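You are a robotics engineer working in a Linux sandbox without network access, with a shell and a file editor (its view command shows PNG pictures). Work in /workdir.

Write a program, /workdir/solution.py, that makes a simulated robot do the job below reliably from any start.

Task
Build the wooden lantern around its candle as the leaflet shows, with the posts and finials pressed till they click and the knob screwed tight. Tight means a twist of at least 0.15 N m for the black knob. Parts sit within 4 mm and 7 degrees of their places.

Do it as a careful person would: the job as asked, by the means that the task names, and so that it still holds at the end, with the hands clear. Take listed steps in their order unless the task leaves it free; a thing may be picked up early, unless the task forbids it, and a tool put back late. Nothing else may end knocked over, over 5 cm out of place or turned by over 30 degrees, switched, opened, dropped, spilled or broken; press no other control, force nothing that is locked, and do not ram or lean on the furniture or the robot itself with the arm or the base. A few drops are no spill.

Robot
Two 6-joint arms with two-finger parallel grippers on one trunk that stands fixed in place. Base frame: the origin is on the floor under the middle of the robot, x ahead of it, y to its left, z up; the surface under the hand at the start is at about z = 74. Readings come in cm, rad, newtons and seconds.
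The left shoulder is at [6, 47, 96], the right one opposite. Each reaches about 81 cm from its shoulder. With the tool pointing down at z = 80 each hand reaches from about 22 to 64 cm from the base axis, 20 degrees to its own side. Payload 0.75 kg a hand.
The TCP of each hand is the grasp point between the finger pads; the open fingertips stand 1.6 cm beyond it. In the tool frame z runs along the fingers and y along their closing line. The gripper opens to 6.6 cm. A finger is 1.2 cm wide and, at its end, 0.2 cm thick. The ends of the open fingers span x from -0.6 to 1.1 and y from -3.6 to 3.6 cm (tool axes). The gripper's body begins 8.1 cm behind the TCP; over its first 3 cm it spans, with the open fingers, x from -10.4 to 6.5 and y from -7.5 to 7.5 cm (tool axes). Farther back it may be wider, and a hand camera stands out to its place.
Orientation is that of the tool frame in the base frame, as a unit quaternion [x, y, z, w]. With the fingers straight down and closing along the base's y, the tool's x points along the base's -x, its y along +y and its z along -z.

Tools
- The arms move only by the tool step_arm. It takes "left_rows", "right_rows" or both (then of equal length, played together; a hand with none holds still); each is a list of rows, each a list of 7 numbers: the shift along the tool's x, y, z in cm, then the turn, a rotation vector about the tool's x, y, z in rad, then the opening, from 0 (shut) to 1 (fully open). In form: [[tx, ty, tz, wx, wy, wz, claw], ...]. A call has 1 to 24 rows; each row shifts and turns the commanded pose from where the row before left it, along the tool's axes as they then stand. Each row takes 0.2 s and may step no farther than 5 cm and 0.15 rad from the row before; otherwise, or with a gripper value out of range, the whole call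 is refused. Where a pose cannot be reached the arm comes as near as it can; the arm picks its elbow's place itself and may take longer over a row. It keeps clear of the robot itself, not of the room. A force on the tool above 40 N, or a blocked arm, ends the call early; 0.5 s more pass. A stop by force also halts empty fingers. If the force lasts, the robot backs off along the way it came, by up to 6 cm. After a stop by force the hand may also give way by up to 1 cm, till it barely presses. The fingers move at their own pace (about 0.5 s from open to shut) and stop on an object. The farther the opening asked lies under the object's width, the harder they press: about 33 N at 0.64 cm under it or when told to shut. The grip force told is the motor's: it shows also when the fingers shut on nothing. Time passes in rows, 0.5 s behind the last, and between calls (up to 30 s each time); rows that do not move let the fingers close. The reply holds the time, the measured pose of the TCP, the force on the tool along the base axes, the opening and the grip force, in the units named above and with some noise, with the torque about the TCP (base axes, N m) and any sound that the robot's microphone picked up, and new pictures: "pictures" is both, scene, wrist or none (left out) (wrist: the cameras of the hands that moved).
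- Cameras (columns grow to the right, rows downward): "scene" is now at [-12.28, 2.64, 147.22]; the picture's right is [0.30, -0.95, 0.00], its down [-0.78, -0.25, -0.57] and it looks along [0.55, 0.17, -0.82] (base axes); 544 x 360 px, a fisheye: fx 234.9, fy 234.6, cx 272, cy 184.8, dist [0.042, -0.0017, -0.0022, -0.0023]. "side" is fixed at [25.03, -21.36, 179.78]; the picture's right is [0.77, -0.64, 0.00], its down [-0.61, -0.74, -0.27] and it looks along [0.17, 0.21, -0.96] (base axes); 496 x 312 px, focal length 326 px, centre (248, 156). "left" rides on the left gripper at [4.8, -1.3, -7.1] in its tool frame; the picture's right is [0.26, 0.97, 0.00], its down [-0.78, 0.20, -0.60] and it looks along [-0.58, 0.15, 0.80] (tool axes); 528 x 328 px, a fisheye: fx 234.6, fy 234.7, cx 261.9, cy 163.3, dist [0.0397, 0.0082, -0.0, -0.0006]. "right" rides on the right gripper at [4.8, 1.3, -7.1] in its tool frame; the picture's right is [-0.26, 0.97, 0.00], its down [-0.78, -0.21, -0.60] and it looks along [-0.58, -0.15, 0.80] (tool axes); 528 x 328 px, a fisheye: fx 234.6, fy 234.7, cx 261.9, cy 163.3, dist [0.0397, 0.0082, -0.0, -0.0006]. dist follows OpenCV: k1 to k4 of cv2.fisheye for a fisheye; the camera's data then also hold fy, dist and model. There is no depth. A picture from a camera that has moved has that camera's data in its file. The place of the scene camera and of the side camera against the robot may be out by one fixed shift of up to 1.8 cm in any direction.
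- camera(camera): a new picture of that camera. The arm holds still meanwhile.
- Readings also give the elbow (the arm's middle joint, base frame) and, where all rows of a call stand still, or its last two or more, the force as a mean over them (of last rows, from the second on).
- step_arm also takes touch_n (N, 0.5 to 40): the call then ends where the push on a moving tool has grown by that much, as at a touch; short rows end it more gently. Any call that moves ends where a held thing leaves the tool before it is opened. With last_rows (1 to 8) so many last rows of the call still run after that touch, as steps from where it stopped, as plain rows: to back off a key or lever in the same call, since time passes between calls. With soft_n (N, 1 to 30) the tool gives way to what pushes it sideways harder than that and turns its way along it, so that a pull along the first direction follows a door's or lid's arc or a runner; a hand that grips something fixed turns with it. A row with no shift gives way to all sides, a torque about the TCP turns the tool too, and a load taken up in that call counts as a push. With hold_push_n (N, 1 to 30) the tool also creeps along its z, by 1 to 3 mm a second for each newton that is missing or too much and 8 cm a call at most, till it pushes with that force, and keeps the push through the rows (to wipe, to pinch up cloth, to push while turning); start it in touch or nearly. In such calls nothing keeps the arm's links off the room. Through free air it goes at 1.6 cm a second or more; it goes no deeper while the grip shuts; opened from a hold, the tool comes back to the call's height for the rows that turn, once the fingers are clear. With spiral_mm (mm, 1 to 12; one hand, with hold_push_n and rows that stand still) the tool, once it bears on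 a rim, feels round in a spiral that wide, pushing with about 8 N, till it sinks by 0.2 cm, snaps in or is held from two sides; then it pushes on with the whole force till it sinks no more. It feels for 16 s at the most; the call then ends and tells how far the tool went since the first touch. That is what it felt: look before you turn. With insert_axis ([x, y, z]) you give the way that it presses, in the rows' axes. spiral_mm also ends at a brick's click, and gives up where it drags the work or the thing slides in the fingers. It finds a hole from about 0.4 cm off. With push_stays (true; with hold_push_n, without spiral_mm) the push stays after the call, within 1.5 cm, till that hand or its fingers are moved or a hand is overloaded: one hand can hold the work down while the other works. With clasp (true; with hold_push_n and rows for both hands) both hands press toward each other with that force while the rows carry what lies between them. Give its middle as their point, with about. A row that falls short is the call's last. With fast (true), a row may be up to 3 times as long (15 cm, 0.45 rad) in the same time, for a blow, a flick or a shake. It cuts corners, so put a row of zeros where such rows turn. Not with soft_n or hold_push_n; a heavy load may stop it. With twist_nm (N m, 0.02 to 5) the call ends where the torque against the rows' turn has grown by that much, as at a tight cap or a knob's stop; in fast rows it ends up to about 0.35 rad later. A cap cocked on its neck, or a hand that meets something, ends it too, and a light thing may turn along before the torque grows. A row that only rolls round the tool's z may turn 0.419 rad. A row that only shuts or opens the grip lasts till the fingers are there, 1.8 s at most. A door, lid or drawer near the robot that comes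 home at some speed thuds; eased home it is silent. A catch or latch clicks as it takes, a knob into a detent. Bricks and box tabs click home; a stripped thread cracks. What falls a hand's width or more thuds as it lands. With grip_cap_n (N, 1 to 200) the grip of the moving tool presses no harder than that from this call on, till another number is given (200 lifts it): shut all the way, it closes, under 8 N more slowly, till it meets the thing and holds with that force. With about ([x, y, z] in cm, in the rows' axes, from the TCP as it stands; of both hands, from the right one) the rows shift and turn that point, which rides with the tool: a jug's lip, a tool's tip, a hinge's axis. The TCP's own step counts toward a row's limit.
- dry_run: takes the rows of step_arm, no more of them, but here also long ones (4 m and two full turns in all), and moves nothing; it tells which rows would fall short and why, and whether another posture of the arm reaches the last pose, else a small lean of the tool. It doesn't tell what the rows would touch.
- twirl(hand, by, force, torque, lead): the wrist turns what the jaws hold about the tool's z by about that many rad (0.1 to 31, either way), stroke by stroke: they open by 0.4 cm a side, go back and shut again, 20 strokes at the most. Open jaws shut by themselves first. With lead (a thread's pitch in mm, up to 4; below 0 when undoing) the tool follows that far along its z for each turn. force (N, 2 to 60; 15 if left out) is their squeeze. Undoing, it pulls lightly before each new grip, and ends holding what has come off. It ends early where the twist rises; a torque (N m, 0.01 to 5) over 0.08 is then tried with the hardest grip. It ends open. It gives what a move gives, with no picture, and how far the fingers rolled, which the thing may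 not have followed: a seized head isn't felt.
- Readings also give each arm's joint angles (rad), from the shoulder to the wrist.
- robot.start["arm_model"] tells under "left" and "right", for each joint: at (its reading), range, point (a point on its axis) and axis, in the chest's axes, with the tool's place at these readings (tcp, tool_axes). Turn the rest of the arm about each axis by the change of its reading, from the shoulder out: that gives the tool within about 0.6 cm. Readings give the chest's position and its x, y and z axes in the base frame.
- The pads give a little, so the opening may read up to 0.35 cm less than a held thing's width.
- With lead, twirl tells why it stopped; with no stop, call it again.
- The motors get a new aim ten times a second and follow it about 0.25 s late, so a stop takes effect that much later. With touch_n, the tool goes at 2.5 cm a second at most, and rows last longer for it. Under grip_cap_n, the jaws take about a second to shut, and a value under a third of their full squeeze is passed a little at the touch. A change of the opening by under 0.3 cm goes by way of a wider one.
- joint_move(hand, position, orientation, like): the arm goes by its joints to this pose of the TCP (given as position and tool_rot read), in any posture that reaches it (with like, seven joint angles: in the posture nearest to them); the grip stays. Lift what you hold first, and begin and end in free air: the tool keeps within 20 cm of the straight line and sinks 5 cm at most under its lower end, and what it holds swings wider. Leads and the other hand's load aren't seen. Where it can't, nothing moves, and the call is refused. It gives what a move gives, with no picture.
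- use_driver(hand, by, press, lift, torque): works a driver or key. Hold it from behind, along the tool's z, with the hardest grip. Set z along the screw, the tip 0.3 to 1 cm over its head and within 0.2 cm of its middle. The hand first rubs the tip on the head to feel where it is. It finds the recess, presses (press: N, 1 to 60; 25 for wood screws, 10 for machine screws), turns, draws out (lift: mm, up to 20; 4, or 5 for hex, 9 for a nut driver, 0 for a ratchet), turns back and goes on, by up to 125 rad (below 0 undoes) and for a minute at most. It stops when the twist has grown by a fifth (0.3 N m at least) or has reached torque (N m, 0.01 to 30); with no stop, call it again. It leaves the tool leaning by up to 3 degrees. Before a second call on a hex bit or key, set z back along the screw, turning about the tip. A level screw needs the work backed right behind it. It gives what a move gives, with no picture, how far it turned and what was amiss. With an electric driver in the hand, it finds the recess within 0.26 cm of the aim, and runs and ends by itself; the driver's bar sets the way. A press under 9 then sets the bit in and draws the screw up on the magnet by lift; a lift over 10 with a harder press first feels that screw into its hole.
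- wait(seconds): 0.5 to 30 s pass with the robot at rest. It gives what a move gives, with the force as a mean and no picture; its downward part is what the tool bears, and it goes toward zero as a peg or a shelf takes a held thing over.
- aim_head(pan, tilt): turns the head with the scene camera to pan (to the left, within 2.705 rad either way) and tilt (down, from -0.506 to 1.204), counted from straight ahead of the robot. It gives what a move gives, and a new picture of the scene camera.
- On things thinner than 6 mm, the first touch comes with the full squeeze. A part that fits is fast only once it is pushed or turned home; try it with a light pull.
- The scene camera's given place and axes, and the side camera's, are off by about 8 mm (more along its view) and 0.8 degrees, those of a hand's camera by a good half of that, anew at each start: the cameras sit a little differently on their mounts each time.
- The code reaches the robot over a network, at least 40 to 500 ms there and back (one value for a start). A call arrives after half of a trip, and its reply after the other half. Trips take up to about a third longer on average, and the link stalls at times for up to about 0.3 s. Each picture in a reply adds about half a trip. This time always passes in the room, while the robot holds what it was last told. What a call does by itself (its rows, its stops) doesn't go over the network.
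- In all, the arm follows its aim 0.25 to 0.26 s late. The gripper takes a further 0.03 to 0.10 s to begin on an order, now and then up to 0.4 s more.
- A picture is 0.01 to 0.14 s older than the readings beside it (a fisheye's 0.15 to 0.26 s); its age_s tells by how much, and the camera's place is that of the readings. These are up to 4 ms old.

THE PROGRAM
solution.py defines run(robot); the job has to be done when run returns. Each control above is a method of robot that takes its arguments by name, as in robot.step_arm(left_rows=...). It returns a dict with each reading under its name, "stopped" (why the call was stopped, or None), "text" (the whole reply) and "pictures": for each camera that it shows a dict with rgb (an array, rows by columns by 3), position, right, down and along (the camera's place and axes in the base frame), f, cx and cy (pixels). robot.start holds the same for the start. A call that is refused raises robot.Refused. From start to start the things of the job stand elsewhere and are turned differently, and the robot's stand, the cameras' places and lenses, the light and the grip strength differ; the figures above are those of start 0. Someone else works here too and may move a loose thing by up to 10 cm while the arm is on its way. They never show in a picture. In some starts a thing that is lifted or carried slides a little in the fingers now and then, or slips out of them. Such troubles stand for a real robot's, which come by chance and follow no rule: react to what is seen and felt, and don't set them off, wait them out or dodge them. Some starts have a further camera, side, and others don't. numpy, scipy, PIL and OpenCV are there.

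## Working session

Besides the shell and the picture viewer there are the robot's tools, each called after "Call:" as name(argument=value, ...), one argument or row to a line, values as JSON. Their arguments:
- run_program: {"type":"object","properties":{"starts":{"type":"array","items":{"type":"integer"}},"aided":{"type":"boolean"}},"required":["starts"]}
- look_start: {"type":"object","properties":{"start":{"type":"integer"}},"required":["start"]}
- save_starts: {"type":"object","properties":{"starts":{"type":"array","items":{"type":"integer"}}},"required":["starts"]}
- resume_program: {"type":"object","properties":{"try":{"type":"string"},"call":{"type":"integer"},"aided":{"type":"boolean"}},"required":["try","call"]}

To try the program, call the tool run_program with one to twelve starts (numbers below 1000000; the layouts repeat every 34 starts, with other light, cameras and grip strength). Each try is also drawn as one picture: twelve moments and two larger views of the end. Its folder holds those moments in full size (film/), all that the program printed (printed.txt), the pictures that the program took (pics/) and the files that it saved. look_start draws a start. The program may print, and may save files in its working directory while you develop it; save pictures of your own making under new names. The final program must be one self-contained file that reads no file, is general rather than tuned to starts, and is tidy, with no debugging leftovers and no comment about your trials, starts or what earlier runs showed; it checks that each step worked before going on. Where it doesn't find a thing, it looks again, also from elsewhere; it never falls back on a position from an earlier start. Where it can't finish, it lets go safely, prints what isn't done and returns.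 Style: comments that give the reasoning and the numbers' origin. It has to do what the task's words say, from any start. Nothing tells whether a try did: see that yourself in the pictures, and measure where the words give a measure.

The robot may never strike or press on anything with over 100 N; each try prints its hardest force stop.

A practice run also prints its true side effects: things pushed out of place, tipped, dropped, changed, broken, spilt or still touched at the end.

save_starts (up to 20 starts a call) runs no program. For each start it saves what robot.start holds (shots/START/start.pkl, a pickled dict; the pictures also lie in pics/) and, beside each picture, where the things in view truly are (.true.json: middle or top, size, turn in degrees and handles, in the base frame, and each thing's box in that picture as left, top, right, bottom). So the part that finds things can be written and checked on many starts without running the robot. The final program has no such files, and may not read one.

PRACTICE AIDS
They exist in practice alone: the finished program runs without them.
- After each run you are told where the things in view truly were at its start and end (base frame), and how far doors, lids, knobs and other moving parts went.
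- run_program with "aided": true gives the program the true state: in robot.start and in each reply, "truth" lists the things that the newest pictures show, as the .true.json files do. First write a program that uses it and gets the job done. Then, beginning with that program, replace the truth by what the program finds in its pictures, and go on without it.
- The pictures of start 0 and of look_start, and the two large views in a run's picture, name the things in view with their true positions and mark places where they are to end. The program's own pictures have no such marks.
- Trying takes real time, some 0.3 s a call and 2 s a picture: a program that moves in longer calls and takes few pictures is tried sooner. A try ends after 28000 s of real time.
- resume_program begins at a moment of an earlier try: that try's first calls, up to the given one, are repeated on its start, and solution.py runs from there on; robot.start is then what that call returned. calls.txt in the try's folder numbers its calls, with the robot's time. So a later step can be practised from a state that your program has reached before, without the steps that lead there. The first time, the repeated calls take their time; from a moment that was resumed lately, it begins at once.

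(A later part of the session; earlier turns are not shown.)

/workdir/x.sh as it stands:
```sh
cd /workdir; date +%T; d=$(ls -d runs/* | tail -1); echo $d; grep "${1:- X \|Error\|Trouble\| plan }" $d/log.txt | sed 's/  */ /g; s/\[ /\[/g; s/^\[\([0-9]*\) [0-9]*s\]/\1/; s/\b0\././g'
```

Call:
run_program(
  starts=[68,69,70,71,72,73,74,75,76,77,78,79],
  aided=true,
)

```text
start 68: the program ran to its end; ended at 2163 s after 1028 calls; force stops 0; side effects: none; picture: runs/022_start68/film.png
truly, at the start (base frame, cm): lantern base middle [54.4, -6.9, 75.3], turned -86.0 degrees; candle dish middle [63.7, -39.1, 74.7], turned -91.0 degrees; battery candle middle [66.8, -32.2, 78.4], turned -176.0 degrees; cross panel middle [41.4, 31.3, 80.9], turned -91.0 degrees; cross panel middle [46.6, 31.3, 80.9], turned -91.0 degrees; cross panel middle [51.8, 31.2, 80.9], turned -91.0 degrees; cross panel middle [57.0, 31.2, 80.9], turned -91.0 degrees; roof plate middle [45.5, -28.2, 79.6], turned -32.0 degrees; large roof block middle [29.8, -14.6, 74.6], turned 75.0 degrees; medium roof block middle [47.1, -43.8, 75.1], turned -52.0 degrees; small roof block middle [49.2, -18.2, 74.6], turned 28.0 degrees; white bead middle [44.3, 4.8, 74.9], turned 149.0 degrees; corner post middle [41.3, 18.3, 82.0], turned -91.0 degrees; corner post middle [46.5, 18.3, 82.0], turned -91.0 degrees; corner post middle [51.7, 18.2, 82.0], turned -91.0 degrees; corner post middle [56.9, 18.2, 82.0], turned -91.0 degrees
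truly, at the end (base frame, cm): lantern base middle [32.1, 1.2, 75.3], turned -134.0 degrees; candle dish middle [32.2, 1.1, 76.7], turned -70.0 degrees; battery candle middle [32.1, 1.2, 81.2], turned 166.0 degrees; cross panel middle [35.7, -2.3, 82.4], turned 46.0 degrees; cross panel middle [28.6, -2.5, 82.4], turned 136.0 degrees; cross panel middle [35.6, 4.7, 82.4], turned -44.0 degrees; cross panel middle [28.5, 4.6, 82.4], turned -134.0 degrees; roof plate middle [32.2, 1.2, 92.9], turned -134.0 degrees; large roof block middle [32.2, 1.2, 91.1], turned 46.0 degrees; medium roof block middle [32.2, 1.2, 92.3], turned -134.0 degrees; small roof block middle [32.3, 1.2, 93.5], turned 136.0 degrees; white bead middle [32.3, 1.2, 95.0], turned 156.0 degrees; corner post middle [32.3, -5.9, 82.3], turned 136.0 degrees; corner post middle [39.2, 1.3, 82.3], turned -135.0 degrees; corner post middle [25.1, 1.0, 82.3], turned -134.0 degrees; corner post middle [32.0, 8.2, 82.3], turned -136.0 degrees
Trouble: the left arm was stopped: stopped in row 7 (left hand): the held thing left the tool; the commanded pose is now the measured one
Trouble: the left hand cannot reach there
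FAILED ['finial'] SystemExit('time')
calls 1028 pics 430 cpu 370 left 4 skipped []

start 69: the program ran to its end; ended at 2770 s after 762 calls; force stops 0; side effects: none; picture: runs/022_start69/film.png
truly, at the start (base frame, cm): lantern base middle [62.3, 10.3, 75.3], turned 137.0 degrees; candle dish middle [45.8, -20.0, 75.2], turned 93.0 degrees; battery candle middle [71.9, -31.9, 78.4], turned 27.0 degrees; cross panel middle [50.7, 43.7, 80.9], turned -85.0 degrees; cross panel middle [55.8, 44.1, 80.9], turned -85.0 degrees; cross panel middle [61.0, 44.5, 80.9], turned -85.0 degrees; cross panel middle [66.2, 44.9, 80.9], turned -85.0 degrees; roof plate middle [64.9, -13.9, 79.6], turned -26.0 degrees; large roof block middle [44.8, 11.9, 74.6], turned 48.0 degrees; medium roof block middle [51.6, -9.4, 75.1], turned -81.0 degrees; small roof block middle [58.8, -37.4, 74.6], turned -99.0 degrees; white bead middle [52.6, 26.8, 75.4], turned -150.0 degrees; corner post middle [51.7, 30.7, 82.0], turned -85.0 degrees; corner post middle [56.9, 31.1, 82.0], turned -85.0 degrees; corner post middle [62.1, 31.6, 82.0], turned -85.0 degrees; corner post middle [67.2, 32.0, 82.0], turned -85.0 degrees
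truly, at the end (base frame, cm): lantern base middle [39.9, 8.4, 75.3], turned 92.0 degrees; candle dish middle [40.0, 8.4, 76.7], turned 4.0 degrees; battery candle middle [40.0, 8.4, 81.2], turned 101.0 degrees; cross panel middle [50.7, 50.5, 80.9], turned -91.0 degrees; cross panel middle [55.9, 50.5, 80.9], turned -91.0 degrees; cross panel middle [61.1, 50.4, 80.9], turned -91.0 degrees; cross panel middle [66.3, 50.3, 80.9], turned -91.0 degrees; roof plate middle [64.9, -13.9, 79.6], turned -26.0 degrees; large roof block middle [37.9, 61.7, 74.6], turned 111.0 degrees; medium roof block middle [51.6, -9.4, 75.1], turned -81.0 degrees; small roof block middle [58.8, -37.4, 74.6], turned -99.0 degrees; white bead middle [51.1, 33.7, 75.4], turned -155.0 degrees; corner post middle [51.5, 30.3, 76.5], turned 89.0 degrees; corner post middle [55.7, 37.7, 82.0], turned -91.0 degrees; corner post middle [62.2, 37.6, 82.0], turned -91.0 degrees; corner post middle [66.1, 38.7, 82.0], turned -91.0 degrees
Trouble: the post is not where it was
Trouble: the post is not where it was
Trouble: the post is not where it was
Trouble: the post is not where it was
Not done: post, post, post, post, panel, panel, panel, panel, roof, large block, medium block, small block, bead, knob, finial, finial, finial, finial
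Trouble: the post is not to be found
Trouble: the post is not to be found
Trouble: the post is not to be found
Trouble: the post is not to be found
Not done: post, post, post, panel, panel, panel, panel, roof, large block, medium block, small block, bead, knob, finial, finial, finial, finial
Trouble: the post is not to be found
Trouble: the post is not to be found
Trouble: the post is not to be found
Trouble: the post is not to be found
Not done: post, post, panel, panel, panel, panel, roof, large block, medium block, small block, bead, knob, finial, finial, finial, finial
Trouble: the post is not to be found
Trouble: the post is not to be found
Trouble: the post is not to be found
Trouble: the post is not to be found
Not done: post, panel, panel, panel, panel, roof, large block, medium block, small block, bead, knob, finial, finial, finial, finial
Trouble: the panel is not where it was
FAILED ['panel'] SystemExit('time')
calls 762 pics 269 cpu 904 left 14 skipped ['post', 'post', 'post', 'post']

start 70: the program ran to its end; ended at 1916 s after 1017 calls; force stops 0; side effects: none; picture: runs/022_start70/film.png
truly, at the start (base frame, cm): lantern base middle [53.9, -1.3, 75.3], turned 23.0 degrees; candle dish middle [36.0, -36.9, 75.2], turned -161.0 degrees; battery candle middle [39.4, -29.5, 78.9], turned -95.0 degrees; cross panel middle [45.7, 35.9, 80.9], turned -85.0 degrees; cross panel middle [50.8, 36.3, 80.9], turned -85.0 degrees; cross panel middle [56.0, 36.8, 80.9], turned -85.0 degrees; cross panel middle [61.2, 37.2, 80.9], turned -85.0 degrees; roof plate middle [54.2, -27.6, 79.6], turned 94.0 degrees; large roof block middle [38.9, -19.6, 75.1], turned 14.0 degrees; medium roof block middle [34.9, -47.8, 74.6], turned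 176.0 degrees; small roof block middle [47.7, -51.6, 74.6], turned -83.0 degrees; white bead middle [32.5, 12.5, 74.9], turned 45.0 degrees; corner post middle [46.8, 22.9, 82.0], turned -85.0 degrees; corner post middle [52.0, 23.4, 82.0], turned -85.0 degrees; corner post middle [57.1, 23.8, 82.0], turned -85.0 degrees; corner post middle [62.3, 24.2, 82.0], turned -85.0 degrees
truly, at the end (base frame, cm): lantern base middle [36.1, 2.8, 75.3], turned -2.0 degrees; candle dish middle [36.1, 2.8, 76.7], turned 17.0 degrees; battery candle middle [36.1, 2.9, 81.2], turned 162.0 degrees; cross panel middle [35.9, -2.2, 82.4], turned 178.0 degrees; cross panel middle [41.0, 2.7, 82.4], turned 88.0 degrees; cross panel middle [31.1, 3.0, 82.4], turned 88.0 degrees; cross panel middle [36.3, 7.8, 82.4], turned -2.0 degrees; roof plate middle [36.1, 2.8, 92.9], turned 88.0 degrees; large roof block middle [36.1, 2.7, 91.1], turned 178.0 degrees; medium roof block middle [36.2, 2.7, 92.3], turned 88.0 degrees; small roof block middle [36.2, 2.7, 93.5], turned 178.0 degrees; white bead middle [32.7, 12.3, 74.9], turned 41.0 degrees; corner post middle [40.9, -2.3, 82.3], turned 177.0 degrees; corner post middle [30.9, -2.0, 82.3], turned 176.0 degrees; corner post middle [41.3, 7.6, 82.3], turned -93.0 degrees; corner post middle [31.3, 8.0, 82.3], turned -94.0 degrees
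Trouble: the medium block is not where it was
Trouble: the bead does not go in
Trouble: the bead is not where it was
FAILED ['bead'] SystemExit('time')
calls 1017 pics 487 cpu 426 left 6 skipped []

start 71: the program ran to its end; ended at 2260 s after 1033 calls; force stops 0; side effects: none; picture: runs/022_start71/film.png
truly, at the start (base frame, cm): lantern base middle [54.3, 2.7, 75.3], turned -54.0 degrees; candle dish middle [60.9, -51.3, 74.7], turned -48.0 degrees; battery candle middle [67.2, -29.3, 78.4], turned -83.0 degrees; cross panel middle [44.0, 34.5, 80.9], turned -90.0 degrees; cross panel middle [49.2, 34.5, 80.9], turned -90.0 degrees; cross panel middle [54.4, 34.5, 80.9], turned -90.0 degrees; cross panel middle [59.6, 34.5, 80.9], turned -90.0 degrees; roof plate middle [38.7, -42.7, 79.5], turned -173.0 degrees; medium roof block middle [37.2, -39.2, 75.1], turned 162.0 degrees; small roof block middle [37.6, -26.9, 75.1], turned 174.0 degrees; white bead middle [47.4, 49.7, 74.9], turned -102.0 degrees; corner post middle [44.0, 21.5, 82.0], turned -90.0 degrees; corner post middle [49.2, 21.5, 82.0], turned -90.0 degrees; corner post middle [54.4, 21.5, 82.0], turned -90.0 degrees; corner post middle [59.6, 21.5, 82.0], turned -90.0 degrees; black knob middle [35.2, 4.6, 75.5], turned 58.0 degrees
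truly, at the end (base frame, cm): lantern base middle [34.8, 4.2, 75.3], turned -87.0 degrees; candle dish middle [34.8, 4.2, 76.7], turned 54.0 degrees; battery candle middle [34.8, 4.3, 81.2], turned -47.0 degrees; cross panel middle [35.0, -0.7, 82.4], turned -177.0 degrees; cross panel middle [39.8, 4.4, 82.4], turned -87.0 degrees; cross panel middle [29.8, 3.9, 82.4], turned -87.0 degrees; cross panel middle [34.6, 9.2, 82.4], turned 3.0 degrees; roof plate middle [34.9, 4.2, 92.9], turned 3.0 degrees; large roof block middle [40.0, -47.4, 74.6], turned 162.0 degrees; medium roof block middle [37.2, -39.2, 75.1], turned 162.0 degrees; small roof block middle [37.6, -26.9, 75.1], turned 174.0 degrees; white bead middle [47.4, 49.7, 74.9], turned -102.0 degrees; corner post middle [40.1, -0.5, 82.3], turned -177.0 degrees; corner post middle [30.1, -1.0, 82.3], turned -178.0 degrees; corner post middle [39.5, 9.5, 82.3], turned 92.0 degrees; corner post middle [29.5, 9.0, 82.3], turned -178.0 degrees
Trouble: the large block is not to be found
Trouble: the large block is not to be found
Trouble: the large block is not to be found
Trouble: the large block is not to be found
Not done: large block, medium block, small block, bead, knob, finial, finial, finial, finial
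FAILED ['medium block'] SystemExit('time')
calls 1033 pics 509 cpu 498 left 8 skipped ['large block']

start 72: the program ran to its end; ended at 2243 s after 1065 calls; force stops 0; side effects: ln knob is still touched; picture: runs/022_start72/film.png
truly, at the start (base frame, cm): lantern base middle [57.9, -11.3, 75.3], turned -50.0 degrees; candle dish middle [65.7, -48.1, 75.2], turned -21.0 degrees; battery candle middle [57.2, -56.2, 78.4], turned 81.0 degrees; cross panel middle [49.4, 22.1, 80.9], turned -91.0 degrees; cross panel middle [54.6, 22.0, 80.9], turned -91.0 degrees; cross panel middle [59.8, 21.9, 80.9], turned -91.0 degrees; cross panel middle [65.0, 21.8, 80.9], turned -91.0 degrees; roof plate middle [64.0, -32.8, 79.6], turned 28.0 degrees; large roof block middle [42.4, -5.3, 74.6], turned 110.0 degrees; medium roof block middle [40.5, -60.7, 74.6], turned -5.0 degrees; small roof block middle [43.7, -13.1, 74.6], turned 39.0 degrees; white bead middle [40.2, 28.3, 75.4], turned 34.0 degrees; corner post middle [49.2, 9.1, 82.0], turned -91.0 degrees; corner post middle [54.4, 9.0, 82.0], turned -91.0 degrees; corner post middle [59.6, 8.9, 82.0], turned -91.0 degrees; corner post middle [64.8, 8.8, 82.0], turned -91.0 degrees
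truly, at the end (base frame, cm): lantern base middle [41.5, -8.9, 75.3], turned -18.0 degrees; candle dish middle [41.6, -8.9, 76.7], turned -53.0 degrees; battery candle middle [41.6, -8.9, 81.2], turned 37.0 degrees; cross panel middle [46.3, -10.5, 82.4], turned -109.0 degrees; cross panel middle [40.0, -13.7, 82.4], turned -19.0 degrees; cross panel middle [43.2, -4.3, 82.4], turned -18.0 degrees; cross panel middle [36.8, -7.4, 82.4], turned -108.0 degrees; roof plate middle [41.5, -8.8, 93.0], turned 72.0 degrees; large roof block middle [41.5, -8.8, 91.2], turned -18.0 degrees; medium roof block middle [41.4, -8.8, 92.4], turned -18.0 degrees; small roof block middle [41.4, -8.9, 93.6], turned 72.0 degrees; corner post middle [44.7, -15.3, 82.3], turned -107.0 degrees; corner post middle [47.8, -5.8, 82.3], turned -108.0 degrees; corner post middle [35.2, -12.1, 82.3], turned 163.0 degrees; corner post middle [38.4, -2.6, 82.3], turned 160.0 degrees; black knob middle [41.5, -8.8, 97.7], turned -24.0 degrees
Trouble: the fingers closed to 1.82 cm on the bead
Trouble: the fingers closed to 2.77 cm on the bead
Trouble: the fingers closed to 2.9 cm on the bead
Trouble: the fingers closed to 2.8 cm on the bead
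Not done: bead, knob, finial, finial, finial, finial
FAILED ['knob'] SystemExit('time')
calls 1065 pics 457 cpu 536 left 5 skipped ['bead']

start 73: the program ran to its end; ended at 2439 s after 979 calls; force stops 0; side effects: ln panel3 on the floor; ln tier1 on the floor; picture: runs/022_start73/film.png
truly, at the start (base frame, cm): lantern base middle [54.9, 1.0, 75.3], turned 11.0 degrees; candle dish middle [48.5, -35.4, 75.2], turned 93.0 degrees; battery candle middle [56.8, -34.5, 78.9], turned -153.0 degrees; cross panel middle [38.5, 36.9, 80.9], turned -93.0 degrees; cross panel middle [43.7, 36.6, 80.9], turned -93.0 degrees; cross panel middle [48.9, 36.3, 80.9], turned -93.0 degrees; cross panel middle [54.1, 36.0, 80.9], turned -93.0 degrees; roof plate middle [52.8, -19.4, 79.6], turned -178.0 degrees; large roof block middle [28.9, -4.3, 74.6], turned 148.0 degrees; medium roof block middle [41.7, -3.4, 74.6], turned -158.0 degrees; small roof block middle [33.5, -38.8, 75.1], turned 25.0 degrees; white bead middle [31.6, 42.6, 75.4], turned -122.0 degrees; corner post middle [37.8, 23.9, 82.0], turned -93.0 degrees; corner post middle [43.0, 23.6, 82.0], turned -93.0 degrees; corner post middle [48.2, 23.3, 82.0], turned -93.0 degrees; corner post middle [53.4, 23.0, 82.0], turned -93.0 degrees
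truly, at the end (base frame, cm): lantern base middle [29.9, 7.3, 75.3], turned -57.0 degrees; candle dish middle [29.8, 7.3, 76.7], turned 175.0 degrees; battery candle middle [29.8, 7.3, 81.2], turned -148.0 degrees; cross panel middle [32.6, 3.1, 82.4], turned 32.0 degrees; cross panel middle [25.7, 4.5, 82.4], turned -58.0 degrees; cross panel middle [34.1, 9.9, 82.4], turned -58.0 degrees; cross panel middle [7.5, 46.6, 0.2], turned 94.0 degrees; roof plate middle [52.8, -19.4, 79.6], turned -178.0 degrees; large roof block middle [40.9, -23.6, 75.1], turned -90.0 degrees; medium roof block middle [31.4, 6.6, 0.6], turned 71.0 degrees; small roof block middle [33.5, -38.8, 75.1], turned 25.0 degrees; white bead middle [31.6, 43.2, 75.4], turned -122.0 degrees; corner post middle [28.4, 0.4, 82.3], turned -147.0 degrees; corner post middle [44.1, 24.0, 77.7], turned -93.0 degrees; corner post middle [55.4, 23.7, 76.6], turned -89.0 degrees; corner post middle [36.8, 5.7, 82.3], turned -147.0 degrees
Trouble: the medium block is not where it was
Trouble: the post does not go in
Trouble: the post does not go in
Trouble: the post is not where it was
Trouble: the post is not where it was
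Trouble: the post is not to be found
Trouble: the post is not to be found
Trouble: the post is not to be found
Trouble: the post is not to be found
Not done: post, post, panel, panel, panel, panel, roof, large block, medium block, small block, bead, knob, finial, finial, finial, finial
Trouble: the post is not to be found
Trouble: the post is not to be found
Trouble: the post is not to be found
Trouble: the post is not to be found
Not done: post, panel, panel, panel, panel, roof, large block, medium block, small block, bead, knob, finial, finial, finial, finial
Trouble: the panel is not where it was
Trouble: the panel is not to be found
FAILED ['panel'] SystemExit('time')
calls 979 pics 404 cpu 543 left 11 skipped ['post', 'post']

start 74: the program ran to its end; ended at 2590 s after 1008 calls; force stops 0; side effects: ln tier1 on the floor; picture: runs/022_start74/film.png
truly, at the start (base frame, cm): lantern base middle [47.7, -7.6, 75.3], turned -20.0 degrees; candle dish middle [48.3, -43.7, 75.2], turned -34.0 degrees; battery candle middle [50.1, -53.3, 78.4], turned -121.0 degrees; cross panel middle [44.9, 27.9, 80.9], turned -87.0 degrees; cross panel middle [50.1, 28.1, 80.9], turned -87.0 degrees; cross panel middle [55.3, 28.4, 80.9], turned -87.0 degrees; cross panel middle [60.5, 28.6, 80.9], turned -87.0 degrees; roof plate middle [60.1, -25.6, 79.6], turned -91.0 degrees; large roof block middle [47.1, -26.4, 75.1], turned 55.0 degrees; medium roof block middle [32.6, -12.6, 74.6], turned -138.0 degrees; small roof block middle [69.7, -47.8, 74.6], turned -40.0 degrees; white bead middle [42.3, 40.9, 74.9], turned 13.0 degrees; corner post middle [45.5, 14.9, 82.0], turned -87.0 degrees; corner post middle [50.7, 15.1, 82.0], turned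 -87.0 degrees; corner post middle [55.9, 15.4, 82.0], turned -87.0 degrees; corner post middle [61.1, 15.6, 82.0], turned -87.0 degrees
truly, at the end (base frame, cm): lantern base middle [35.5, -4.0, 75.3], turned -5.0 degrees; candle dish middle [35.6, -3.9, 76.7], turned -5.0 degrees; battery candle middle [35.5, -3.9, 81.2], turned 16.0 degrees; cross panel middle [35.1, -9.0, 82.4], turned -5.0 degrees; cross panel middle [40.5, -4.5, 82.4], turned -94.0 degrees; cross panel middle [30.5, -3.6, 82.4], turned -95.0 degrees; cross panel middle [36.0, 0.9, 82.4], turned -5.0 degrees; roof plate middle [35.5, -4.0, 92.9], turned -6.0 degrees; large roof block middle [35.6, -4.0, 91.1], turned -6.0 degrees; medium roof block middle [22.6, -20.2, 0.6], turned 39.0 degrees; small roof block middle [35.5, -4.0, 92.3], turned 84.0 degrees; white bead middle [35.5, -4.1, 94.8], turned -173.0 degrees; corner post middle [40.1, -9.4, 82.3], turned 174.0 degrees; corner post middle [30.1, -8.5, 82.3], turned 175.0 degrees; corner post middle [40.9, 0.6, 82.3], turned 175.0 degrees; corner post middle [31.0, 1.4, 82.3], turned -95.0 degrees
Trouble: the medium block is not where it was
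Trouble: the medium block is not to be found
Trouble: the medium block is not to be found
Trouble: the medium block is not to be found
Trouble: the medium block is not to be found
Not done: medium block, small block, bead, knob, finial, finial, finial, finial
Trouble: the small block is not quite in its place
Trouble: the small block is not where it was
Trouble: the small block is not to be found
Trouble: no hand can bring the small block to its place
Not done: small block, bead, knob, finial, finial, finial, finial
FAILED ['knob'] SystemExit('time')
calls 1008 pics 415 cpu 539 left 5 skipped ['medium block', 'small block']

start 75: the program ran to its end; ended at 2597 s after 917 calls; force stops 1, the hardest at 40 N; side effects: none; picture: runs/022_start75/film.png
truly, at the start (base frame, cm): lantern base middle [59.2, -3.0, 75.3], turned 100.0 degrees; candle dish middle [38.5, -31.1, 75.2], turned 135.0 degrees; battery candle middle [69.4, -35.9, 78.4], turned 180.0 degrees; cross panel middle [46.9, 28.1, 80.9], turned -91.0 degrees; cross panel middle [52.1, 28.0, 80.9], turned -91.0 degrees; cross panel middle [57.3, 27.9, 80.9], turned -91.0 degrees; cross panel middle [62.5, 27.8, 80.9], turned -91.0 degrees; roof plate middle [52.3, -25.1, 79.6], turned -17.0 degrees; large roof block middle [31.8, -4.6, 74.6], turned -152.0 degrees; medium roof block middle [69.4, -46.6, 74.6], turned -122.0 degrees; small roof block middle [44.6, -45.8, 75.1], turned -147.0 degrees; white bead middle [34.1, 2.6, 74.9], turned -127.0 degrees; corner post middle [46.6, 15.2, 82.0], turned -91.0 degrees; corner post middle [51.8, 15.0, 82.0], turned -91.0 degrees; corner post middle [57.0, 14.9, 82.0], turned -91.0 degrees; corner post middle [62.2, 14.8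, 82.0], turned -91.0 degrees
truly, at the end (base frame, cm): lantern base middle [35.1, -2.3, 75.3], turned 83.0 degrees; candle dish middle [35.1, -2.3, 76.7], turned 60.0 degrees; battery candle middle [35.1, -2.4, 81.2], turned -48.0 degrees; cross panel middle [34.6, -7.2, 82.4], turned 173.0 degrees; cross panel middle [40.1, -2.9, 82.4], turned -97.0 degrees; cross panel middle [30.2, -1.7, 82.4], turned -97.0 degrees; cross panel middle [36.1, 2.4, 82.4], turned -6.0 degrees; roof plate middle [52.3, -25.1, 79.6], turned -17.0 degrees; large roof block middle [46.3, -37.1, 75.1], turned -30.0 degrees; medium roof block middle [69.4, -46.6, 74.6], turned -122.0 degrees; small roof block middle [44.6, -45.7, 75.1], turned -147.0 degrees; white bead middle [46.5, -14.9, 74.9], turned -67.0 degrees; corner post middle [47.3, 15.1, 77.4], turned -90.0 degrees; corner post middle [59.0, 15.1, 76.6], turned -90.0 degrees; corner post middle [39.5, -7.8, 82.3], turned 173.0 degrees; corner post middle [29.6, -6.6, 82.3], turned 173.0 degrees
Trouble: the left arm was stopped: stopped in row 4 (left hand): the force on the tool passed its limit at 40 N (the readings are from after the stop); the commanded pose is now the measured one
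Trouble: the post is not where it was
Trouble: the post is not where it was
Trouble: the post is not to be found
Trouble: the post is not to be found
Trouble: the post is not to be found
Trouble: the post is not to be found
Not done: post, post, panel, panel, panel, panel, roof, large block, medium block, small block, bead, knob, finial, finial, finial, finial
Trouble: the post is not to be found
Trouble: the post is not to be found
Trouble: the post is not to be found
Trouble: the post is not to be found
Not done: post, panel, panel, panel, panel, roof, large block, medium block, small block, bead, knob, finial, finial, finial, finial
Trouble: the panel is not quite in its place
Trouble: the panel is not where it was
Trouble: the panel is not to be found
FAILED ['panel'] SystemExit('time')
calls 917 pics 352 cpu 599 left 11 skipped ['post', 'post']

start 76: the program ran to its end; ended at 2099 s after 991 calls; force stops 0; side effects: none; picture: runs/022_start76/film.png
truly, at the start (base frame, cm): lantern base middle [49.6, 10.0, 75.3], turned 99.0 degrees; candle dish middle [67.6, -26.0, 74.7], turned -72.0 degrees; battery candle middle [60.3, -7.2, 78.4], turned -152.0 degrees; cross panel middle [38.1, 40.7, 80.9], turned -86.0 degrees; cross panel middle [43.3, 41.1, 80.9], turned -86.0 degrees; cross panel middle [48.5, 41.4, 80.9], turned -86.0 degrees; cross panel middle [53.7, 41.8, 80.9], turned -86.0 degrees; roof plate middle [42.4, -30.7, 79.4], turned -93.0 degrees; large roof block middle [31.7, -7.4, 74.6], turned 90.0 degrees; medium roof block middle [36.7, -29.4, 75.1], turned -69.0 degrees; small roof block middle [54.6, -45.7, 74.6], turned 84.0 degrees; white bead middle [42.3, 33.8, 75.4], turned -6.0 degrees; corner post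 middle [39.1, 27.7, 82.0], turned -86.0 degrees; corner post middle [44.2, 28.1, 82.0], turned -86.0 degrees; corner post middle [49.4, 28.5, 82.0], turned -86.0 degrees; corner post middle [54.6, 28.8, 82.0], turned -86.0 degrees
truly, at the end (base frame, cm): lantern base middle [32.0, 4.8, 75.3], turned 73.0 degrees; candle dish middle [32.0, 4.9, 76.7], turned 20.0 degrees; battery candle middle [32.0, 4.9, 81.2], turned -87.0 degrees; cross panel middle [30.5, 0.0, 82.4], turned 163.0 degrees; cross panel middle [36.8, 3.3, 82.4], turned -107.0 degrees; cross panel middle [27.2, 6.3, 82.4], turned 73.0 degrees; cross panel middle [33.5, 9.6, 82.4], turned -17.0 degrees; roof plate middle [32.0, 4.9, 92.9], turned 73.0 degrees; large roof block middle [32.1, 4.9, 91.1], turned 73.0 degrees; medium roof block middle [32.1, 4.9, 92.3], turned 163.0 degrees; small roof block middle [32.1, 4.9, 93.5], turned 73.0 degrees; corner post middle [35.2, -1.4, 82.3], turned 162.0 degrees; corner post middle [25.7, 1.6, 82.3], turned 71.0 degrees; corner post middle [38.2, 8.1, 82.3], turned 72.0 degrees; corner post middle [28.7, 11.1, 82.3], turned -18.0 degrees; black knob middle [32.0, 4.9, 97.5], turned -141.0 degrees
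Trouble: the left arm was stopped: stopped in row 24 (left hand): the held thing left the tool; the commanded pose is now the measured one
Trouble: the left arm was stopped: stopped in row 14 (left hand): the held thing left the tool; the commanded pose is now the measured one
Trouble: the knob is not where it was
Trouble: the knob is not to be found
Trouble: the knob is not to be found
Not done: knob, finial, finial, finial, finial
FAILED ['finial'] SystemExit('time')
calls 991 pics 368 cpu 441 left 4 skipped ['knob']

start 77: the program ran to its end; ended at 2200 s after 1037 calls; force stops 0; side effects: none; picture: runs/022_start77/film.png
truly, at the start (base frame, cm): lantern base middle [62.2, 11.0, 75.3], turned -81.0 degrees; candle dish middle [43.1, -27.6, 75.2], turned 164.0 degrees; battery candle middle [55.6, -9.4, 78.9], turned -27.0 degrees; cross panel middle [50.9, 47.0, 80.9], turned -86.0 degrees; cross panel middle [56.1, 47.4, 80.9], turned -86.0 degrees; cross panel middle [61.3, 47.7, 80.9], turned -86.0 degrees; cross panel middle [66.5, 48.1, 80.9], turned -86.0 degrees; roof plate middle [53.9, -29.1, 79.2], turned 97.0 degrees; large roof block middle [46.5, 6.6, 74.6], turned 126.0 degrees; medium roof block middle [38.6, 16.3, 74.6], turned 173.0 degrees; small roof block middle [49.1, -9.7, 75.1], turned 4.0 degrees; white bead middle [45.9, 50.5, 75.4], turned 9.0 degrees; corner post middle [51.9, 34.0, 82.0], turned -86.0 degrees; corner post middle [57.1, 34.4, 82.0], turned -86.0 degrees; corner post middle [62.2, 34.8, 82.0], turned -86.0 degrees; corner post middle [67.4, 35.2, 82.0], turned -86.0 degrees
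truly, at the end (base frame, cm): lantern base middle [41.9, 9.9, 75.3], turned -112.0 degrees; candle dish middle [41.9, 9.9, 76.7], turned -131.0 degrees; battery candle middle [42.0, 9.9, 81.2], turned 4.0 degrees; cross panel middle [46.5, 8.0, 82.4], turned 68.0 degrees; cross panel middle [40.0, 5.2, 82.4], turned 158.0 degrees; cross panel middle [43.8, 14.6, 82.4], turned -22.0 degrees; cross panel middle [37.2, 11.8, 82.4], turned -112.0 degrees; roof plate middle [41.9, 9.9, 92.9], turned 67.0 degrees; large roof block middle [41.9, 9.9, 91.1], turned 158.0 degrees; medium roof block middle [41.9, 9.9, 92.3], turned -22.0 degrees; small roof block middle [41.8, 9.9, 93.5], turned -23.0 degrees; white bead middle [41.8, 9.9, 95.0], turned 172.0 degrees; corner post middle [44.6, 3.4, 82.3], turned -114.0 degrees; corner post middle [48.4, 12.6, 82.3], turned -113.0 degrees; corner post middle [35.3, 7.2, 82.3], turned -113.0 degrees; corner post middle [39.1, 16.4, 82.3], turned 156.0 degrees
Trouble: the left arm was stopped: stopped in row 15 (left hand): the held thing left the tool; the commanded pose is now the measured one
Trouble: the left arm was stopped: stopped in row 17 (left hand): the held thing left the tool; the commanded pose is now the measured one
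Trouble: the knob is not where it was
Trouble: the knob is not to be found
Trouble: the knob is not to be found
Not done: knob, finial, finial, finial, finial
FAILED ['finial'] SystemExit('time')
calls 1037 pics 425 cpu 483 left 2 skipped ['knob']

start 78: the program ran to its end; ended at 2048 s after 1072 calls; force stops 0; side effects: none; picture: runs/022_start78/film.png
truly, at the start (base frame, cm): lantern base middle [50.1, -5.2, 75.3], turned -180.0 degrees; candle dish middle [35.2, -54.0, 74.7], turned 108.0 degrees; battery candle middle [41.1, -17.9, 78.4], turned -174.0 degrees; cross panel middle [46.1, 33.9, 80.9], turned -96.0 degrees; cross panel middle [51.3, 33.4, 80.9], turned -96.0 degrees; cross panel middle [56.5, 32.9, 80.9], turned -96.0 degrees; cross panel middle [61.6, 32.3, 80.9], turned -96.0 degrees; roof plate middle [56.2, -24.4, 79.6], turned -93.0 degrees; large roof block middle [41.3, -29.0, 75.1], turned -176.0 degrees; medium roof block middle [31.6, -12.6, 74.6], turned 93.0 degrees; small roof block middle [59.3, -55.3, 74.6], turned -88.0 degrees; white bead middle [54.3, 11.7, 74.9], turned -124.0 degrees; corner post middle [44.8, 21.0, 82.0], turned -96.0 degrees; corner post middle [50.0, 20.5, 82.0], turned -96.0 degrees; corner post middle [55.1, 19.9, 82.0], turned -96.0 degrees; corner post middle [60.3, 19.4, 82.0], turned -96.0 degrees
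truly, at the end (base frame, cm): lantern base middle [38.1, 5.2, 75.3], turned 169.0 degrees; candle dish middle [38.1, 5.3, 76.7], turned -23.0 degrees; battery candle middle [38.1, 5.3, 81.2], turned -38.0 degrees; cross panel middle [43.0, 4.2, 82.4], turned -101.0 degrees; cross panel middle [37.1, 0.3, 82.4], turned -11.0 degrees; cross panel middle [39.1, 10.1, 82.4], turned -10.0 degrees; cross panel middle [33.2, 6.1, 82.4], turned -101.0 degrees; roof plate middle [38.2, 5.2, 92.9], turned -101.0 degrees; large roof block middle [38.2, 5.1, 91.1], turned -11.0 degrees; medium roof block middle [38.2, 5.1, 92.3], turned -11.0 degrees; small roof block middle [38.2, 5.2, 93.5], turned 79.0 degrees; white bead middle [38.2, 5.2, 95.0], turned -91.0 degrees; corner post middle [42.1, -0.7, 82.3], turned -102.0 degrees; corner post middle [44.0, 9.2, 82.3], turned 168.0 degrees; corner post middle [32.2, 1.2, 82.3], turned 168.0 degrees; corner post middle [34.1, 11.1, 82.3], turned 168.0 degrees
Trouble: the left arm was stopped: stopped in row 12 (left hand): the held thing left the tool; the commanded pose is now the measured one
Trouble: the left hand cannot reach there
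Trouble: the left hand cannot reach there
Trouble: the left hand cannot reach there
Not done: knob, finial, finial, finial, finial
FAILED ['finial'] SystemExit('time')
calls 1072 pics 436 cpu 470 left 1 skipped ['knob']

start 79: the program ran to its end; ended at 1853 s after 877 calls; force stops 0; side effects: none; picture: runs/022_start79/film.png
truly, at the start (base frame, cm): lantern base middle [41.8, -4.0, 75.3], turned -174.0 degrees; candle dish middle [40.1, -28.7, 75.2], turned 87.0 degrees; battery candle middle [33.3, -49.0, 78.4], turned -76.0 degrees; cross panel middle [40.1, 34.2, 80.9], turned -91.0 degrees; cross panel middle [45.3, 34.2, 80.9], turned -91.0 degrees; cross panel middle [50.5, 34.1, 80.9], turned -91.0 degrees; cross panel middle [55.7, 34.1, 80.9], turned -91.0 degrees; roof plate middle [58.6, -46.9, 79.0], turned -103.0 degrees; large roof block middle [46.1, -38.2, 75.1], turned 163.0 degrees; medium roof block middle [56.9, -11.3, 74.6], turned 93.0 degrees; small roof block middle [55.9, -31.5, 75.1], turned -49.0 degrees; white bead middle [51.9, 43.6, 74.9], turned 101.0 degrees; corner post middle [40.0, 21.2, 82.0], turned -91.0 degrees; corner post middle [45.2, 21.2, 82.0], turned -91.0 degrees; corner post middle [50.4, 21.1, 82.0], turned -91.0 degrees; corner post middle [55.6, 21.1, 82.0], turned -91.0 degrees
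truly, at the end (base frame, cm): lantern base middle [31.0, 0.9, 75.3], turned -170.0 degrees; candle dish middle [31.0, 0.9, 76.7], turned -22.0 degrees; battery candle middle [31.0, 0.8, 81.2], turned -124.0 degrees; cross panel middle [31.9, -4.1, 82.4], turned 10.0 degrees; cross panel middle [35.9, 1.7, 82.4], turned -80.0 degrees; cross panel middle [26.1, 0.0, 82.4], turned -80.0 degrees; cross panel middle [30.2, 5.8, 82.4], turned -170.0 degrees; roof plate middle [31.3, 0.8, 93.3], turned 101.0 degrees; large roof block middle [31.2, 0.7, 91.5], turned 11.0 degrees; medium roof block middle [31.3, 0.8, 92.7], turned -169.0 degrees; small roof block middle [31.4, 0.8, 93.9], turned 101.0 degrees; white bead middle [52.1, 43.5, 74.9], turned 91.0 degrees; corner post middle [36.8, -3.2, 82.3], turned -171.0 degrees; corner post middle [26.9, -4.9, 82.3], turned 99.0 degrees; corner post middle [35.0, 6.7, 82.3], turned 99.0 degrees; corner post middle [25.2, 4.9, 82.3], turned -171.0 degrees
Trouble: the bead is not where it was
Trouble: the base is not where it was
FAILED ['look for the base'] SystemExit('time')
calls 877 pics 372 cpu 604 left 7 skipped []
```

```bash
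cd /workdir; cat lg.py see.py | head -80; for s in 68 69 70 71 72 73 74 75 76 77 78 79; do echo "== $s"; grep "=====" runs/022_start$s/log.txt | sed 's/===== //; s/ cpu [0-9]*//; s/ min /m/; s/\[\([0-9]*\) \([0-9]*\)s\] /\1:/' | tr '\n' ' ' | sed 's/ block//g' | cut -c1-520; echo; done
```

```text
# lg.py START[:RUN] [from-regex] [n]: compact log
import sys,re
from see import rd
t=open(rd(sys.argv[1])+'/log.txt').read().split('\n'); k=0
if len(sys.argv)>2: k=next(i for i,l in enumerate(t) if re.search(sys.argv[2],l))
out=[]
for l in t[k:]:
    if l.startswith('  ') and 'Trouble' not in l and '--tb' not in sys.argv: continue
    l=re.sub(r'(?<![0-9])0\.','.',re.sub(r' +',' ',l)).replace('[ ','[').replace(' ]',']').replace('look ','').replace('-. ','0 ')
    l=re.sub(r'^\[(\d+) \d+s\]',r'\1',l)
    if out and re.match(r'\d+ [lr] ',l) and re.match(r'\d+ [lr] ',out[-1]) and 'miss' in l and 'miss' in out[-1] and int(l.split()[0])==int(out[-1].split()[0])+1:
        out[-1]=out[-1].split(' miss')[0]+' '+l.split(' ',1)[1]
    else: out.append(l[:330])
print('\n'.join(out[:int(sys.argv[3]) if len(sys.argv)>3 else 999]))
# see.py START[:RUN] call call ... [--raw] [--crop=x0,y0,x1,y1] [--sc=2] [--cols=2]: pictures with the fitted edges
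import sys,pickle,glob,os,cv2,numpy as np
from PIL import Image
from tools import sheet
def rd(a):
    s,_,n=a.partition(':'); return sorted(glob.glob(f'/workdir/runs/{"%03d"%int(n) if n else "*"}_start{s}'))[-1]
def stream(f):
    f=open(f,'rb'); out=[]
    while True:
        try: out.append(pickle.load(f))
        except Exception: return out
def first(d): return int(open(d+'/log.txt').readline()[1:].split()[0])
def pics(d):
    L=stream(d+'/log.pkl'); n0=first(d); out={}
    for c in('left','right','scene','side'):
        F=sorted(glob.glob(f'{d}/pics/*_{c}.png'),key=lambda f:int(os.path.basename(f).split('_')[0])); use=[k for k,e in enumerate(L) if c in e[2]['pictures']]
        for k,f in zip(use[::-1],F[::-1]): out.setdefault(n0+k,{})[c]=f
    return L,n0,out
if __name__=='__main__':
    o=dict(a[2:].partition('=')[::2] for a in sys.argv if a.startswith('--')); A=[a for a in sys.argv[1:] if not a.startswith('--')]
    ims=[]; lab=[]; sc=float(o.get('sc',1.5))
    for a in A:
        if a[0]=='s' or a is A[0]: d=rd(a.lstrip('s')); L,n0,P=pics(d); D={e[0]:e for e in stream(d+'/dots.pkl')}; continue
        n=int(a); f=list(P[n].values())[0]; im=np.array(Image.open(f).convert('RGB')); h,w=im.shape[:2]
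        if 'gamma' in o: im=(255*(im/255)**float(o['gamma'])).astype(np.uint8)
        im=cv2.resize(im,None,fx=sc,fy=sc,interpolation=cv2.INTER_CUBIC)
        if n in D and 'raw' not in o:
            free=np.unpackbits(D[n][3])[:h*w].reshape(h,w); cs,_=cv2.findContours(cv2.resize(free,None,fx=sc,fy=sc,interpolation=0),cv2.RETR_LIST,cv2.CHAIN_APPROX_SIMPLE); cv2.drawContours(im,cs,-1,(90,90,255),1)
            for u,v,g in D[n][2]: cv2.circle(im,(int(((u+.5)*sc-.5)*16),int(((v+.5)*sc-.5)*16)),14,(0,255,255) if g else (255,0,0),-1,cv2.LINE_AA,4)
        if 'crop' in o: x0,y0,x1,y1=(int(float(v)*sc) for v in o['crop'].split(',')); im=im[y0:y1,x0:x1]
        ims.append(im); lab.append(n)
    sheet(ims,int(o.get('cols',2)),'/workdir/v/a.png',1,lab)
== 68
0:surveym0 41:basem3 102:dishm8 134:candlem11 161:postm13 269:postm22 300:postm24 332:postm26 377:panelm29 420:panelm32 472:panelm36 549:panelm42 602:roofm46 637:largem50 697:mediumm56 744:smallm62 784:beadm66 815:knobm70 967:knobm91 988:knobm93 1028:finialm97 1028:endm97 

== 69
0:surveym0 42:basem3 137:dishm11 178:candlem13 207:postm15 214:postm16 236:postm18 258:postm20 288:postm24 324:postm27 362:postm30 398:postm34 440:postm39 479:postm45 517:postm52 555:postm59 597:postm67 636:postm73 675:postm80 713:postm87 754:panelm94 761:panelm95 761:endm95 

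== 70
0:surveym0 41:basem3 102:dishm8 129:candlem10 156:postm12 246:postm18 276:postm20 306:postm24 338:panelm25 451:panelm33 500:panelm37 544:panelm40 606:roofm45 640:largem49 681:mediumm53 690:mediumm54 746:smallm61 789:beadm65 1016:beadm99 1016:endm99 

== 71
0:surveym0 55:basem5 116:dishm10 151:candlem12 183:postm15 221:postm17 261:postm19 290:postm21 325:panelm23 458:panelm32 748:panelm56 803:panelm63 868:roofm70 901:largem74 933:largem79 966:largem85 996:largem90 1033:mediumm95 1033:endm95 

== 72
0:surveym0 41:basem3 139:dishm10 171:candlem13 206:postm15 246:postm17 292:postm21 447:postm36 491:panelm43 528:panelm45 577:panelm51 629:panelm56 705:roofm65 738:largem68 782:mediumm72 828:smallm76 883:beadm82 903:beadm84 921:beadm86 939:beadm87 956:knobm89 1065:endm101 

== 73
0:surveym0 35:basem3 63:basem5 98:dishm8 126:candlem10 155:postm12 182:postm13 403:postm30 423:postm33 468:postm38 506:postm42 542:postm45 577:postm51 615:postm56 652:postm60 686:postm65 720:postm69 760:panelm74 811:panelm79 860:panelm83 900:panelm87 945:panelm91 979:panelm95 979:endm95 

== 74
0:surveym0 35:basem3 43:basem4 104:dishm9 131:candlem11 170:postm13 204:postm17 232:postm19 285:postm22 324:panelm24 381:panelm28 473:panelm35 517:panelm38 586:roofm45 616:largem49 653:mediumm53 685:mediumm58 717:mediumm64 750:mediumm69 786:smallm74 836:smallm79 842:smallm80 875:smallm86 881:beadm88 915:knobm91 1008:endm101 

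== 75
0:surveym0 35:basem3 135:dishm11 163:candlem13 197:postm16 284:postm23 292:postm23 320:postm25 363:postm28 425:postm33 458:postm36 491:postm39 525:postm43 563:postm48 598:postm53 632:postm59 664:postm63 701:panelm69 738:panelm72 782:panelm76 832:panelm81 873:panelm87 879:panelm88 917:panelm96 917:endm96 

== 76
0:surveym0 35:basem2 111:dishm9 158:candlem12 186:postm14 218:postm16 248:postm18 278:postm20 309:panelm22 362:panelm25 407:panelm28 463:panelm31 506:roofm35 537:largem38 584:mediumm41 623:smallm44 664:beadm48 701:knobm53 900:knobm79 919:knobm82 953:knobm90 991:finialm96 991:endm96 

== 77
0:surveym0 41:basem3 118:dishm9 144:candlem11 177:postm13 224:postm17 249:postm18 276:postm19 309:panelm22 363:panelm25 492:panelm33 544:panelm37 581:roofm40 614:largem42 651:mediumm44 692:smallm49 731:beadm53 771:knobm58 881:knobm75 900:knobm77 933:knobm84 969:finialm90 1003:finialm95 1037:finialm99 1037:endm99 

== 78
0:surveym0 41:basem3 119:dishm10 152:candlem12 188:postm15 222:postm17 256:postm20 292:postm21 331:panelm26 375:panelm28 442:panelm33 502:panelm37 550:roofm40 585:largem42 648:mediumm47 690:smallm51 733:beadm56 773:knobm61 919:knobm80 933:knobm82 951:knobm83 969:finialm85 997:finialm90 1034:finialm95 1072:finialm99 1072:endm99 

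== 79
0:surveym0 41:basem3 132:dishm9 170:candlem12 202:postm14 245:postm17 276:postm19 303:postm20 335:panelm22 393:panelm26 437:panelm28 501:panelm32 540:roofm35 573:largem37 620:mediumm40 665:smallm43 708:beadm47 717:beadm49 877:look for the basem98 877:endm98 
```

```bash
cd /workdir; python lg.py 68 "== knob" 150 | cut -c1-150
```

```text
815 ===== knob cpu 304 min 70
815 plan knob left cost 2.8 tilt .0 open 4.3 lean .00 [46.14 44.97 73.99] -> [32.86 .97 95.96] q [.54 1.9 .02 .77 1.77] [.68 .83 .01 1.69 -2.47]
819 l .89 knob .84/41 off [-.13 .13 -11.12]
822 l .69 knob .95/40 off [.03 -.08 -2.35]
824 l .83 knob .98/43 off [.05 .15 -.05]
825 shut 2.87 200
827 l .70 knob .82/22 in -3,-9,-2
830 l .82 knob .95/22 r .84 knob .74/13 miss -16,-4,190/5,2,0 in 2,-17,-2
832 hover 0 miss 11,-5,144/1,-3,0 aim 0,0
833 l .81 knob 1.00/22 r .85 knob .85/11 miss 10,-3,144/3,-4,0 in 2,-18,-4
835 hover 1 miss -3,-2,95/-5,4,0 aim 0,0
836 l .82 knob .95/22 r .84 knob .78/11 miss -1,-3,97/-6,3,0 in 3,-19,-2
838 sink .57 up .31 miss -2,-2,84/-15,1,0
839 l .84 knob .95/22 r .84 knob .66/12 miss -3,-2,84/-13,0,0 in 4,-21,-3
841 shut 2.92 12
842 sink .27 up .56 miss -2,-2,82/-15,-1,0
844 roll 2.60 twist .06 lag 1 base yaw -.660
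847 roll -2.60 twist .01 lag -6 base yaw -.660
849 l .88 knob .98/44 
850 r .83 knob .89/11 
852 l .88 knob .98/44 
853 r .84 knob .89/11 
853 centred 0 height .72 off [.04 -.03 .02]
854 shut 2.92 12
855 sink .27 up .34 
857 roll 2.60 twist .06 lag 6 base yaw -.662
860 roll -2.60 twist -.02 lag -7 base yaw -.662
862 l .88 knob 1.00/43 
863 r .82 knob .79/15 
865 l .88 knob 1.00/44 
866 r .83 knob .89/12 
866 centred 1 height .61 off [.01 -.02 .06]
867 shut 2.87 12
868 sink .27 up .26 
870 roll 2.60 twist .02 lag 3 base yaw -.660
873 roll -2.60 twist -.03 lag -6 base yaw -.660
875 l .91 knob 1.00/41 
876 r .83 knob .67/12 
878 l .90 knob .98/44 
879 r .83 knob .84/11 
879 centred 2 height .50 off [0 .02 .02]
880 shut 2.87 12
881 sink .27 up .31 
883 roll 2.60 twist .05 lag 8 base yaw -.666
886 roll -2.60 twist -.04 lag -5 base yaw -.666
888 l .91 knob 1.00/44 
889 r .83 knob .82/11 
889 centred 3 height .40 off [-.04 -.04 .06]
890 shut 2.89 12
891 sink .27 up .25 
893 roll 2.60 twist .02 lag 6 base yaw -.666
896 roll -2.60 twist -.03 lag -7 base yaw -.666
898 l .89 knob 1.00/41 
899 r .85 knob .86/11 
901 l .87 knob 1.00/44 
902 r .85 knob .87/12 
902 centred 4 height .28 off [-.02 .02 -.03]
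903 shut 2.91 12
904 sink .27 up .35 
906 roll 2.60 twist .04 lag 2 base yaw -.681
909 roll -2.60 twist -.03 lag -4 base yaw -.681
911 l .83 knob 1.00/43 
912 r .84 knob .90/12 
914 l .82 knob 1.00/44 LOW bead .19/16
915 r .85 knob .89/12 
915 centred 5 height .20 off [.03 -.06 -.05]
916 shut 2.94 12
917 sink .27 up .32 
919 roll 2.60 twist .04 lag 10 base yaw -.679
922 roll -2.60 twist -.03 lag -5 base yaw -.679
924 l .86 knob 1.00/43 
925 r .85 knob .90/12 
925 centred 6 height .08 off [.03 -.04 -.11]
926 roll -2.57 twist .01 lag 1 base yaw -.690
927 roll -2.54 twist .01 lag 0 base yaw -.690
928 roll -2.51 twist -.02 lag 3 base yaw -.690
929 roll -2.48 twist .03 lag 3 base yaw -.690
930 shut 2.79 200
931 sink .60 up .63 
932 roll -2.42 twist .03 lag 3 base yaw -.690
933 roll -2.36 twist .04 lag 0 base yaw -.690
934 roll -2.30 twist .04 lag 8 base yaw -.690
935 roll -2.24 twist .04 lag 8 base yaw -.690
936 r .81 knob .60/14 
937 roll -2.18 twist .03 lag 8 base yaw -.676
938 roll -2.12 twist .03 lag 6 base yaw -.676
939 roll -2.06 twist .08 lag 6 base yaw -.676
940 roll -2.00 twist .05 lag 3 base yaw -.676
941 r .83 knob .72/8 
942 roll -1.94 twist .01 lag 3 base yaw -.677
943 roll -1.88 twist .01 lag 2 base yaw -.677
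944 roll -1.82 twist .03 lag 1 base yaw -.677
945 roll -1.76 twist .08 lag 8 base yaw -.677
946 r .84 knob .82/8 
947 roll -1.70 twist .08 lag 5 base yaw -.689
948 roll -1.64 twist .02 lag 8 base yaw -.689
949 roll -1.58 twist .02 lag 8 base yaw -.689
950 roll -1.52 twist .01 lag 8 base yaw -.689
951 r .85 knob .78/11 
953 roll -2.60 twist -.00 lag -6 base yaw -.700
955 l .85 knob 1.00/43 
956 r .86 knob .89/11 
958 l .85 knob 1.00/43 
959 r .86 knob .95/12 
959 centred 7 height .08 off [-.02 -.01 -.05]
960 shut 2.89 12
961 sink .27 up .37 
963 ! step_arm ['stopped in row 7 (left hand): the held thing left the tool; the commanded pose is now the measured one']
963 X new Trouble('the left arm was stopped: stopped in row 7 (left hand): the held thing left the tool; the commanded pose is now the measured one') 
967 ===== knob cpu 342 min 91
967 plan knob left cost 4.9 tilt .0 open 4.3 lean .00 [32.44 .99 96.05] -> [32.45 1.01 95.98] q [.66 .85 .01 1.69 -.24] [.67 .85 .01 1.69 -2.44]
972 trace base .76 21,-15,-1,-4,-8,-73
972 l .88 knob .95/40 off [.54 -.28 -2.75]
975 l .88 knob .93/41 off [.06 -.03 -2.4]
977 l .86 knob .98/45 off [.04 -.04 .15]
979 l .85 knob .95/43 off [-.07 -.14 .33]
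981 l .83 knob .98/45 off [-.02 -.04 .17]
982 shut 2.84 200
983 l .85 knob 1.00/23 r .80 knob 1.00/8 miss 0,0,10/4,-2,0 in 1,3,2 LOW post .10/32
984 X new Trouble('the left hand cannot reach there') < step add transfer put screw joints
988 ===== knob cpu 356 min 93
988 plan knob left cost 5.4 tilt .1 open 4.3 lean .00 [33.03 .88 96.06] -> [33.03 .88 95.96] q [.58 1.01 . 1.51 .11] [.58 1. .04 1.52 -.27]
992 l .93 knob .97/39 off [-.12 -.05 -9.03]
995 l .90 knob .98/44 off [.03 .02 -2.72]
997 l .85 knob .91/47 off [-.04 .04 .1]
998 shut 2.78 200
999 l .83 knob .84/25 r .83 knob .56/11 miss 4,-4,4/-3,-2,0 in -1,-12,-1
1001 shut 2.68 12
1002 sink .17 up -.52 miss 3,-8,-46/-1,2,0
1003 roll 1.00 twist .09 lag 12 base yaw -.777
1005 roll -.80 twist -.02 lag -2 base yaw -.777
1007 l .89 knob .93/46 off [.03 -.19 .16]
1008 r .88 knob .88/7 
1010 l .88 knob .94/47 off [.08 -.04 -.02]
1011 r .88 knob .90/8 
1013 l .89 knob .89/47 off [-.09 -.08 -.01]
1014 r .86 knob .93/8 
1014 centred 0 height .08 off [.05 .03 -.06]
1015 roll -.78 twist -.03 lag 3 base yaw -.791
1016 roll -.75 twist .01 lag 3 base yaw -.791
1017 roll -.72 twist .03 lag 6 base yaw -.791
1018 roll -.69 twist .00 lag -1 base yaw -.791
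1019 shut 2.65 200
1020 sink .60 up .08 
1021 roll -.63 twist .21 lag 29 base yaw -.791
1022 roll -.57 twist .30 lag 31 base yaw -.791
1023 roll -.51 twist .24 lag 40 base yaw -.791
1027 l .88 knob .98/45 off [-.24 -.67 -2.42]
1028 r .88 knob .87/26 
1028 left knob miss 2,-3,7/1,-1,0
```

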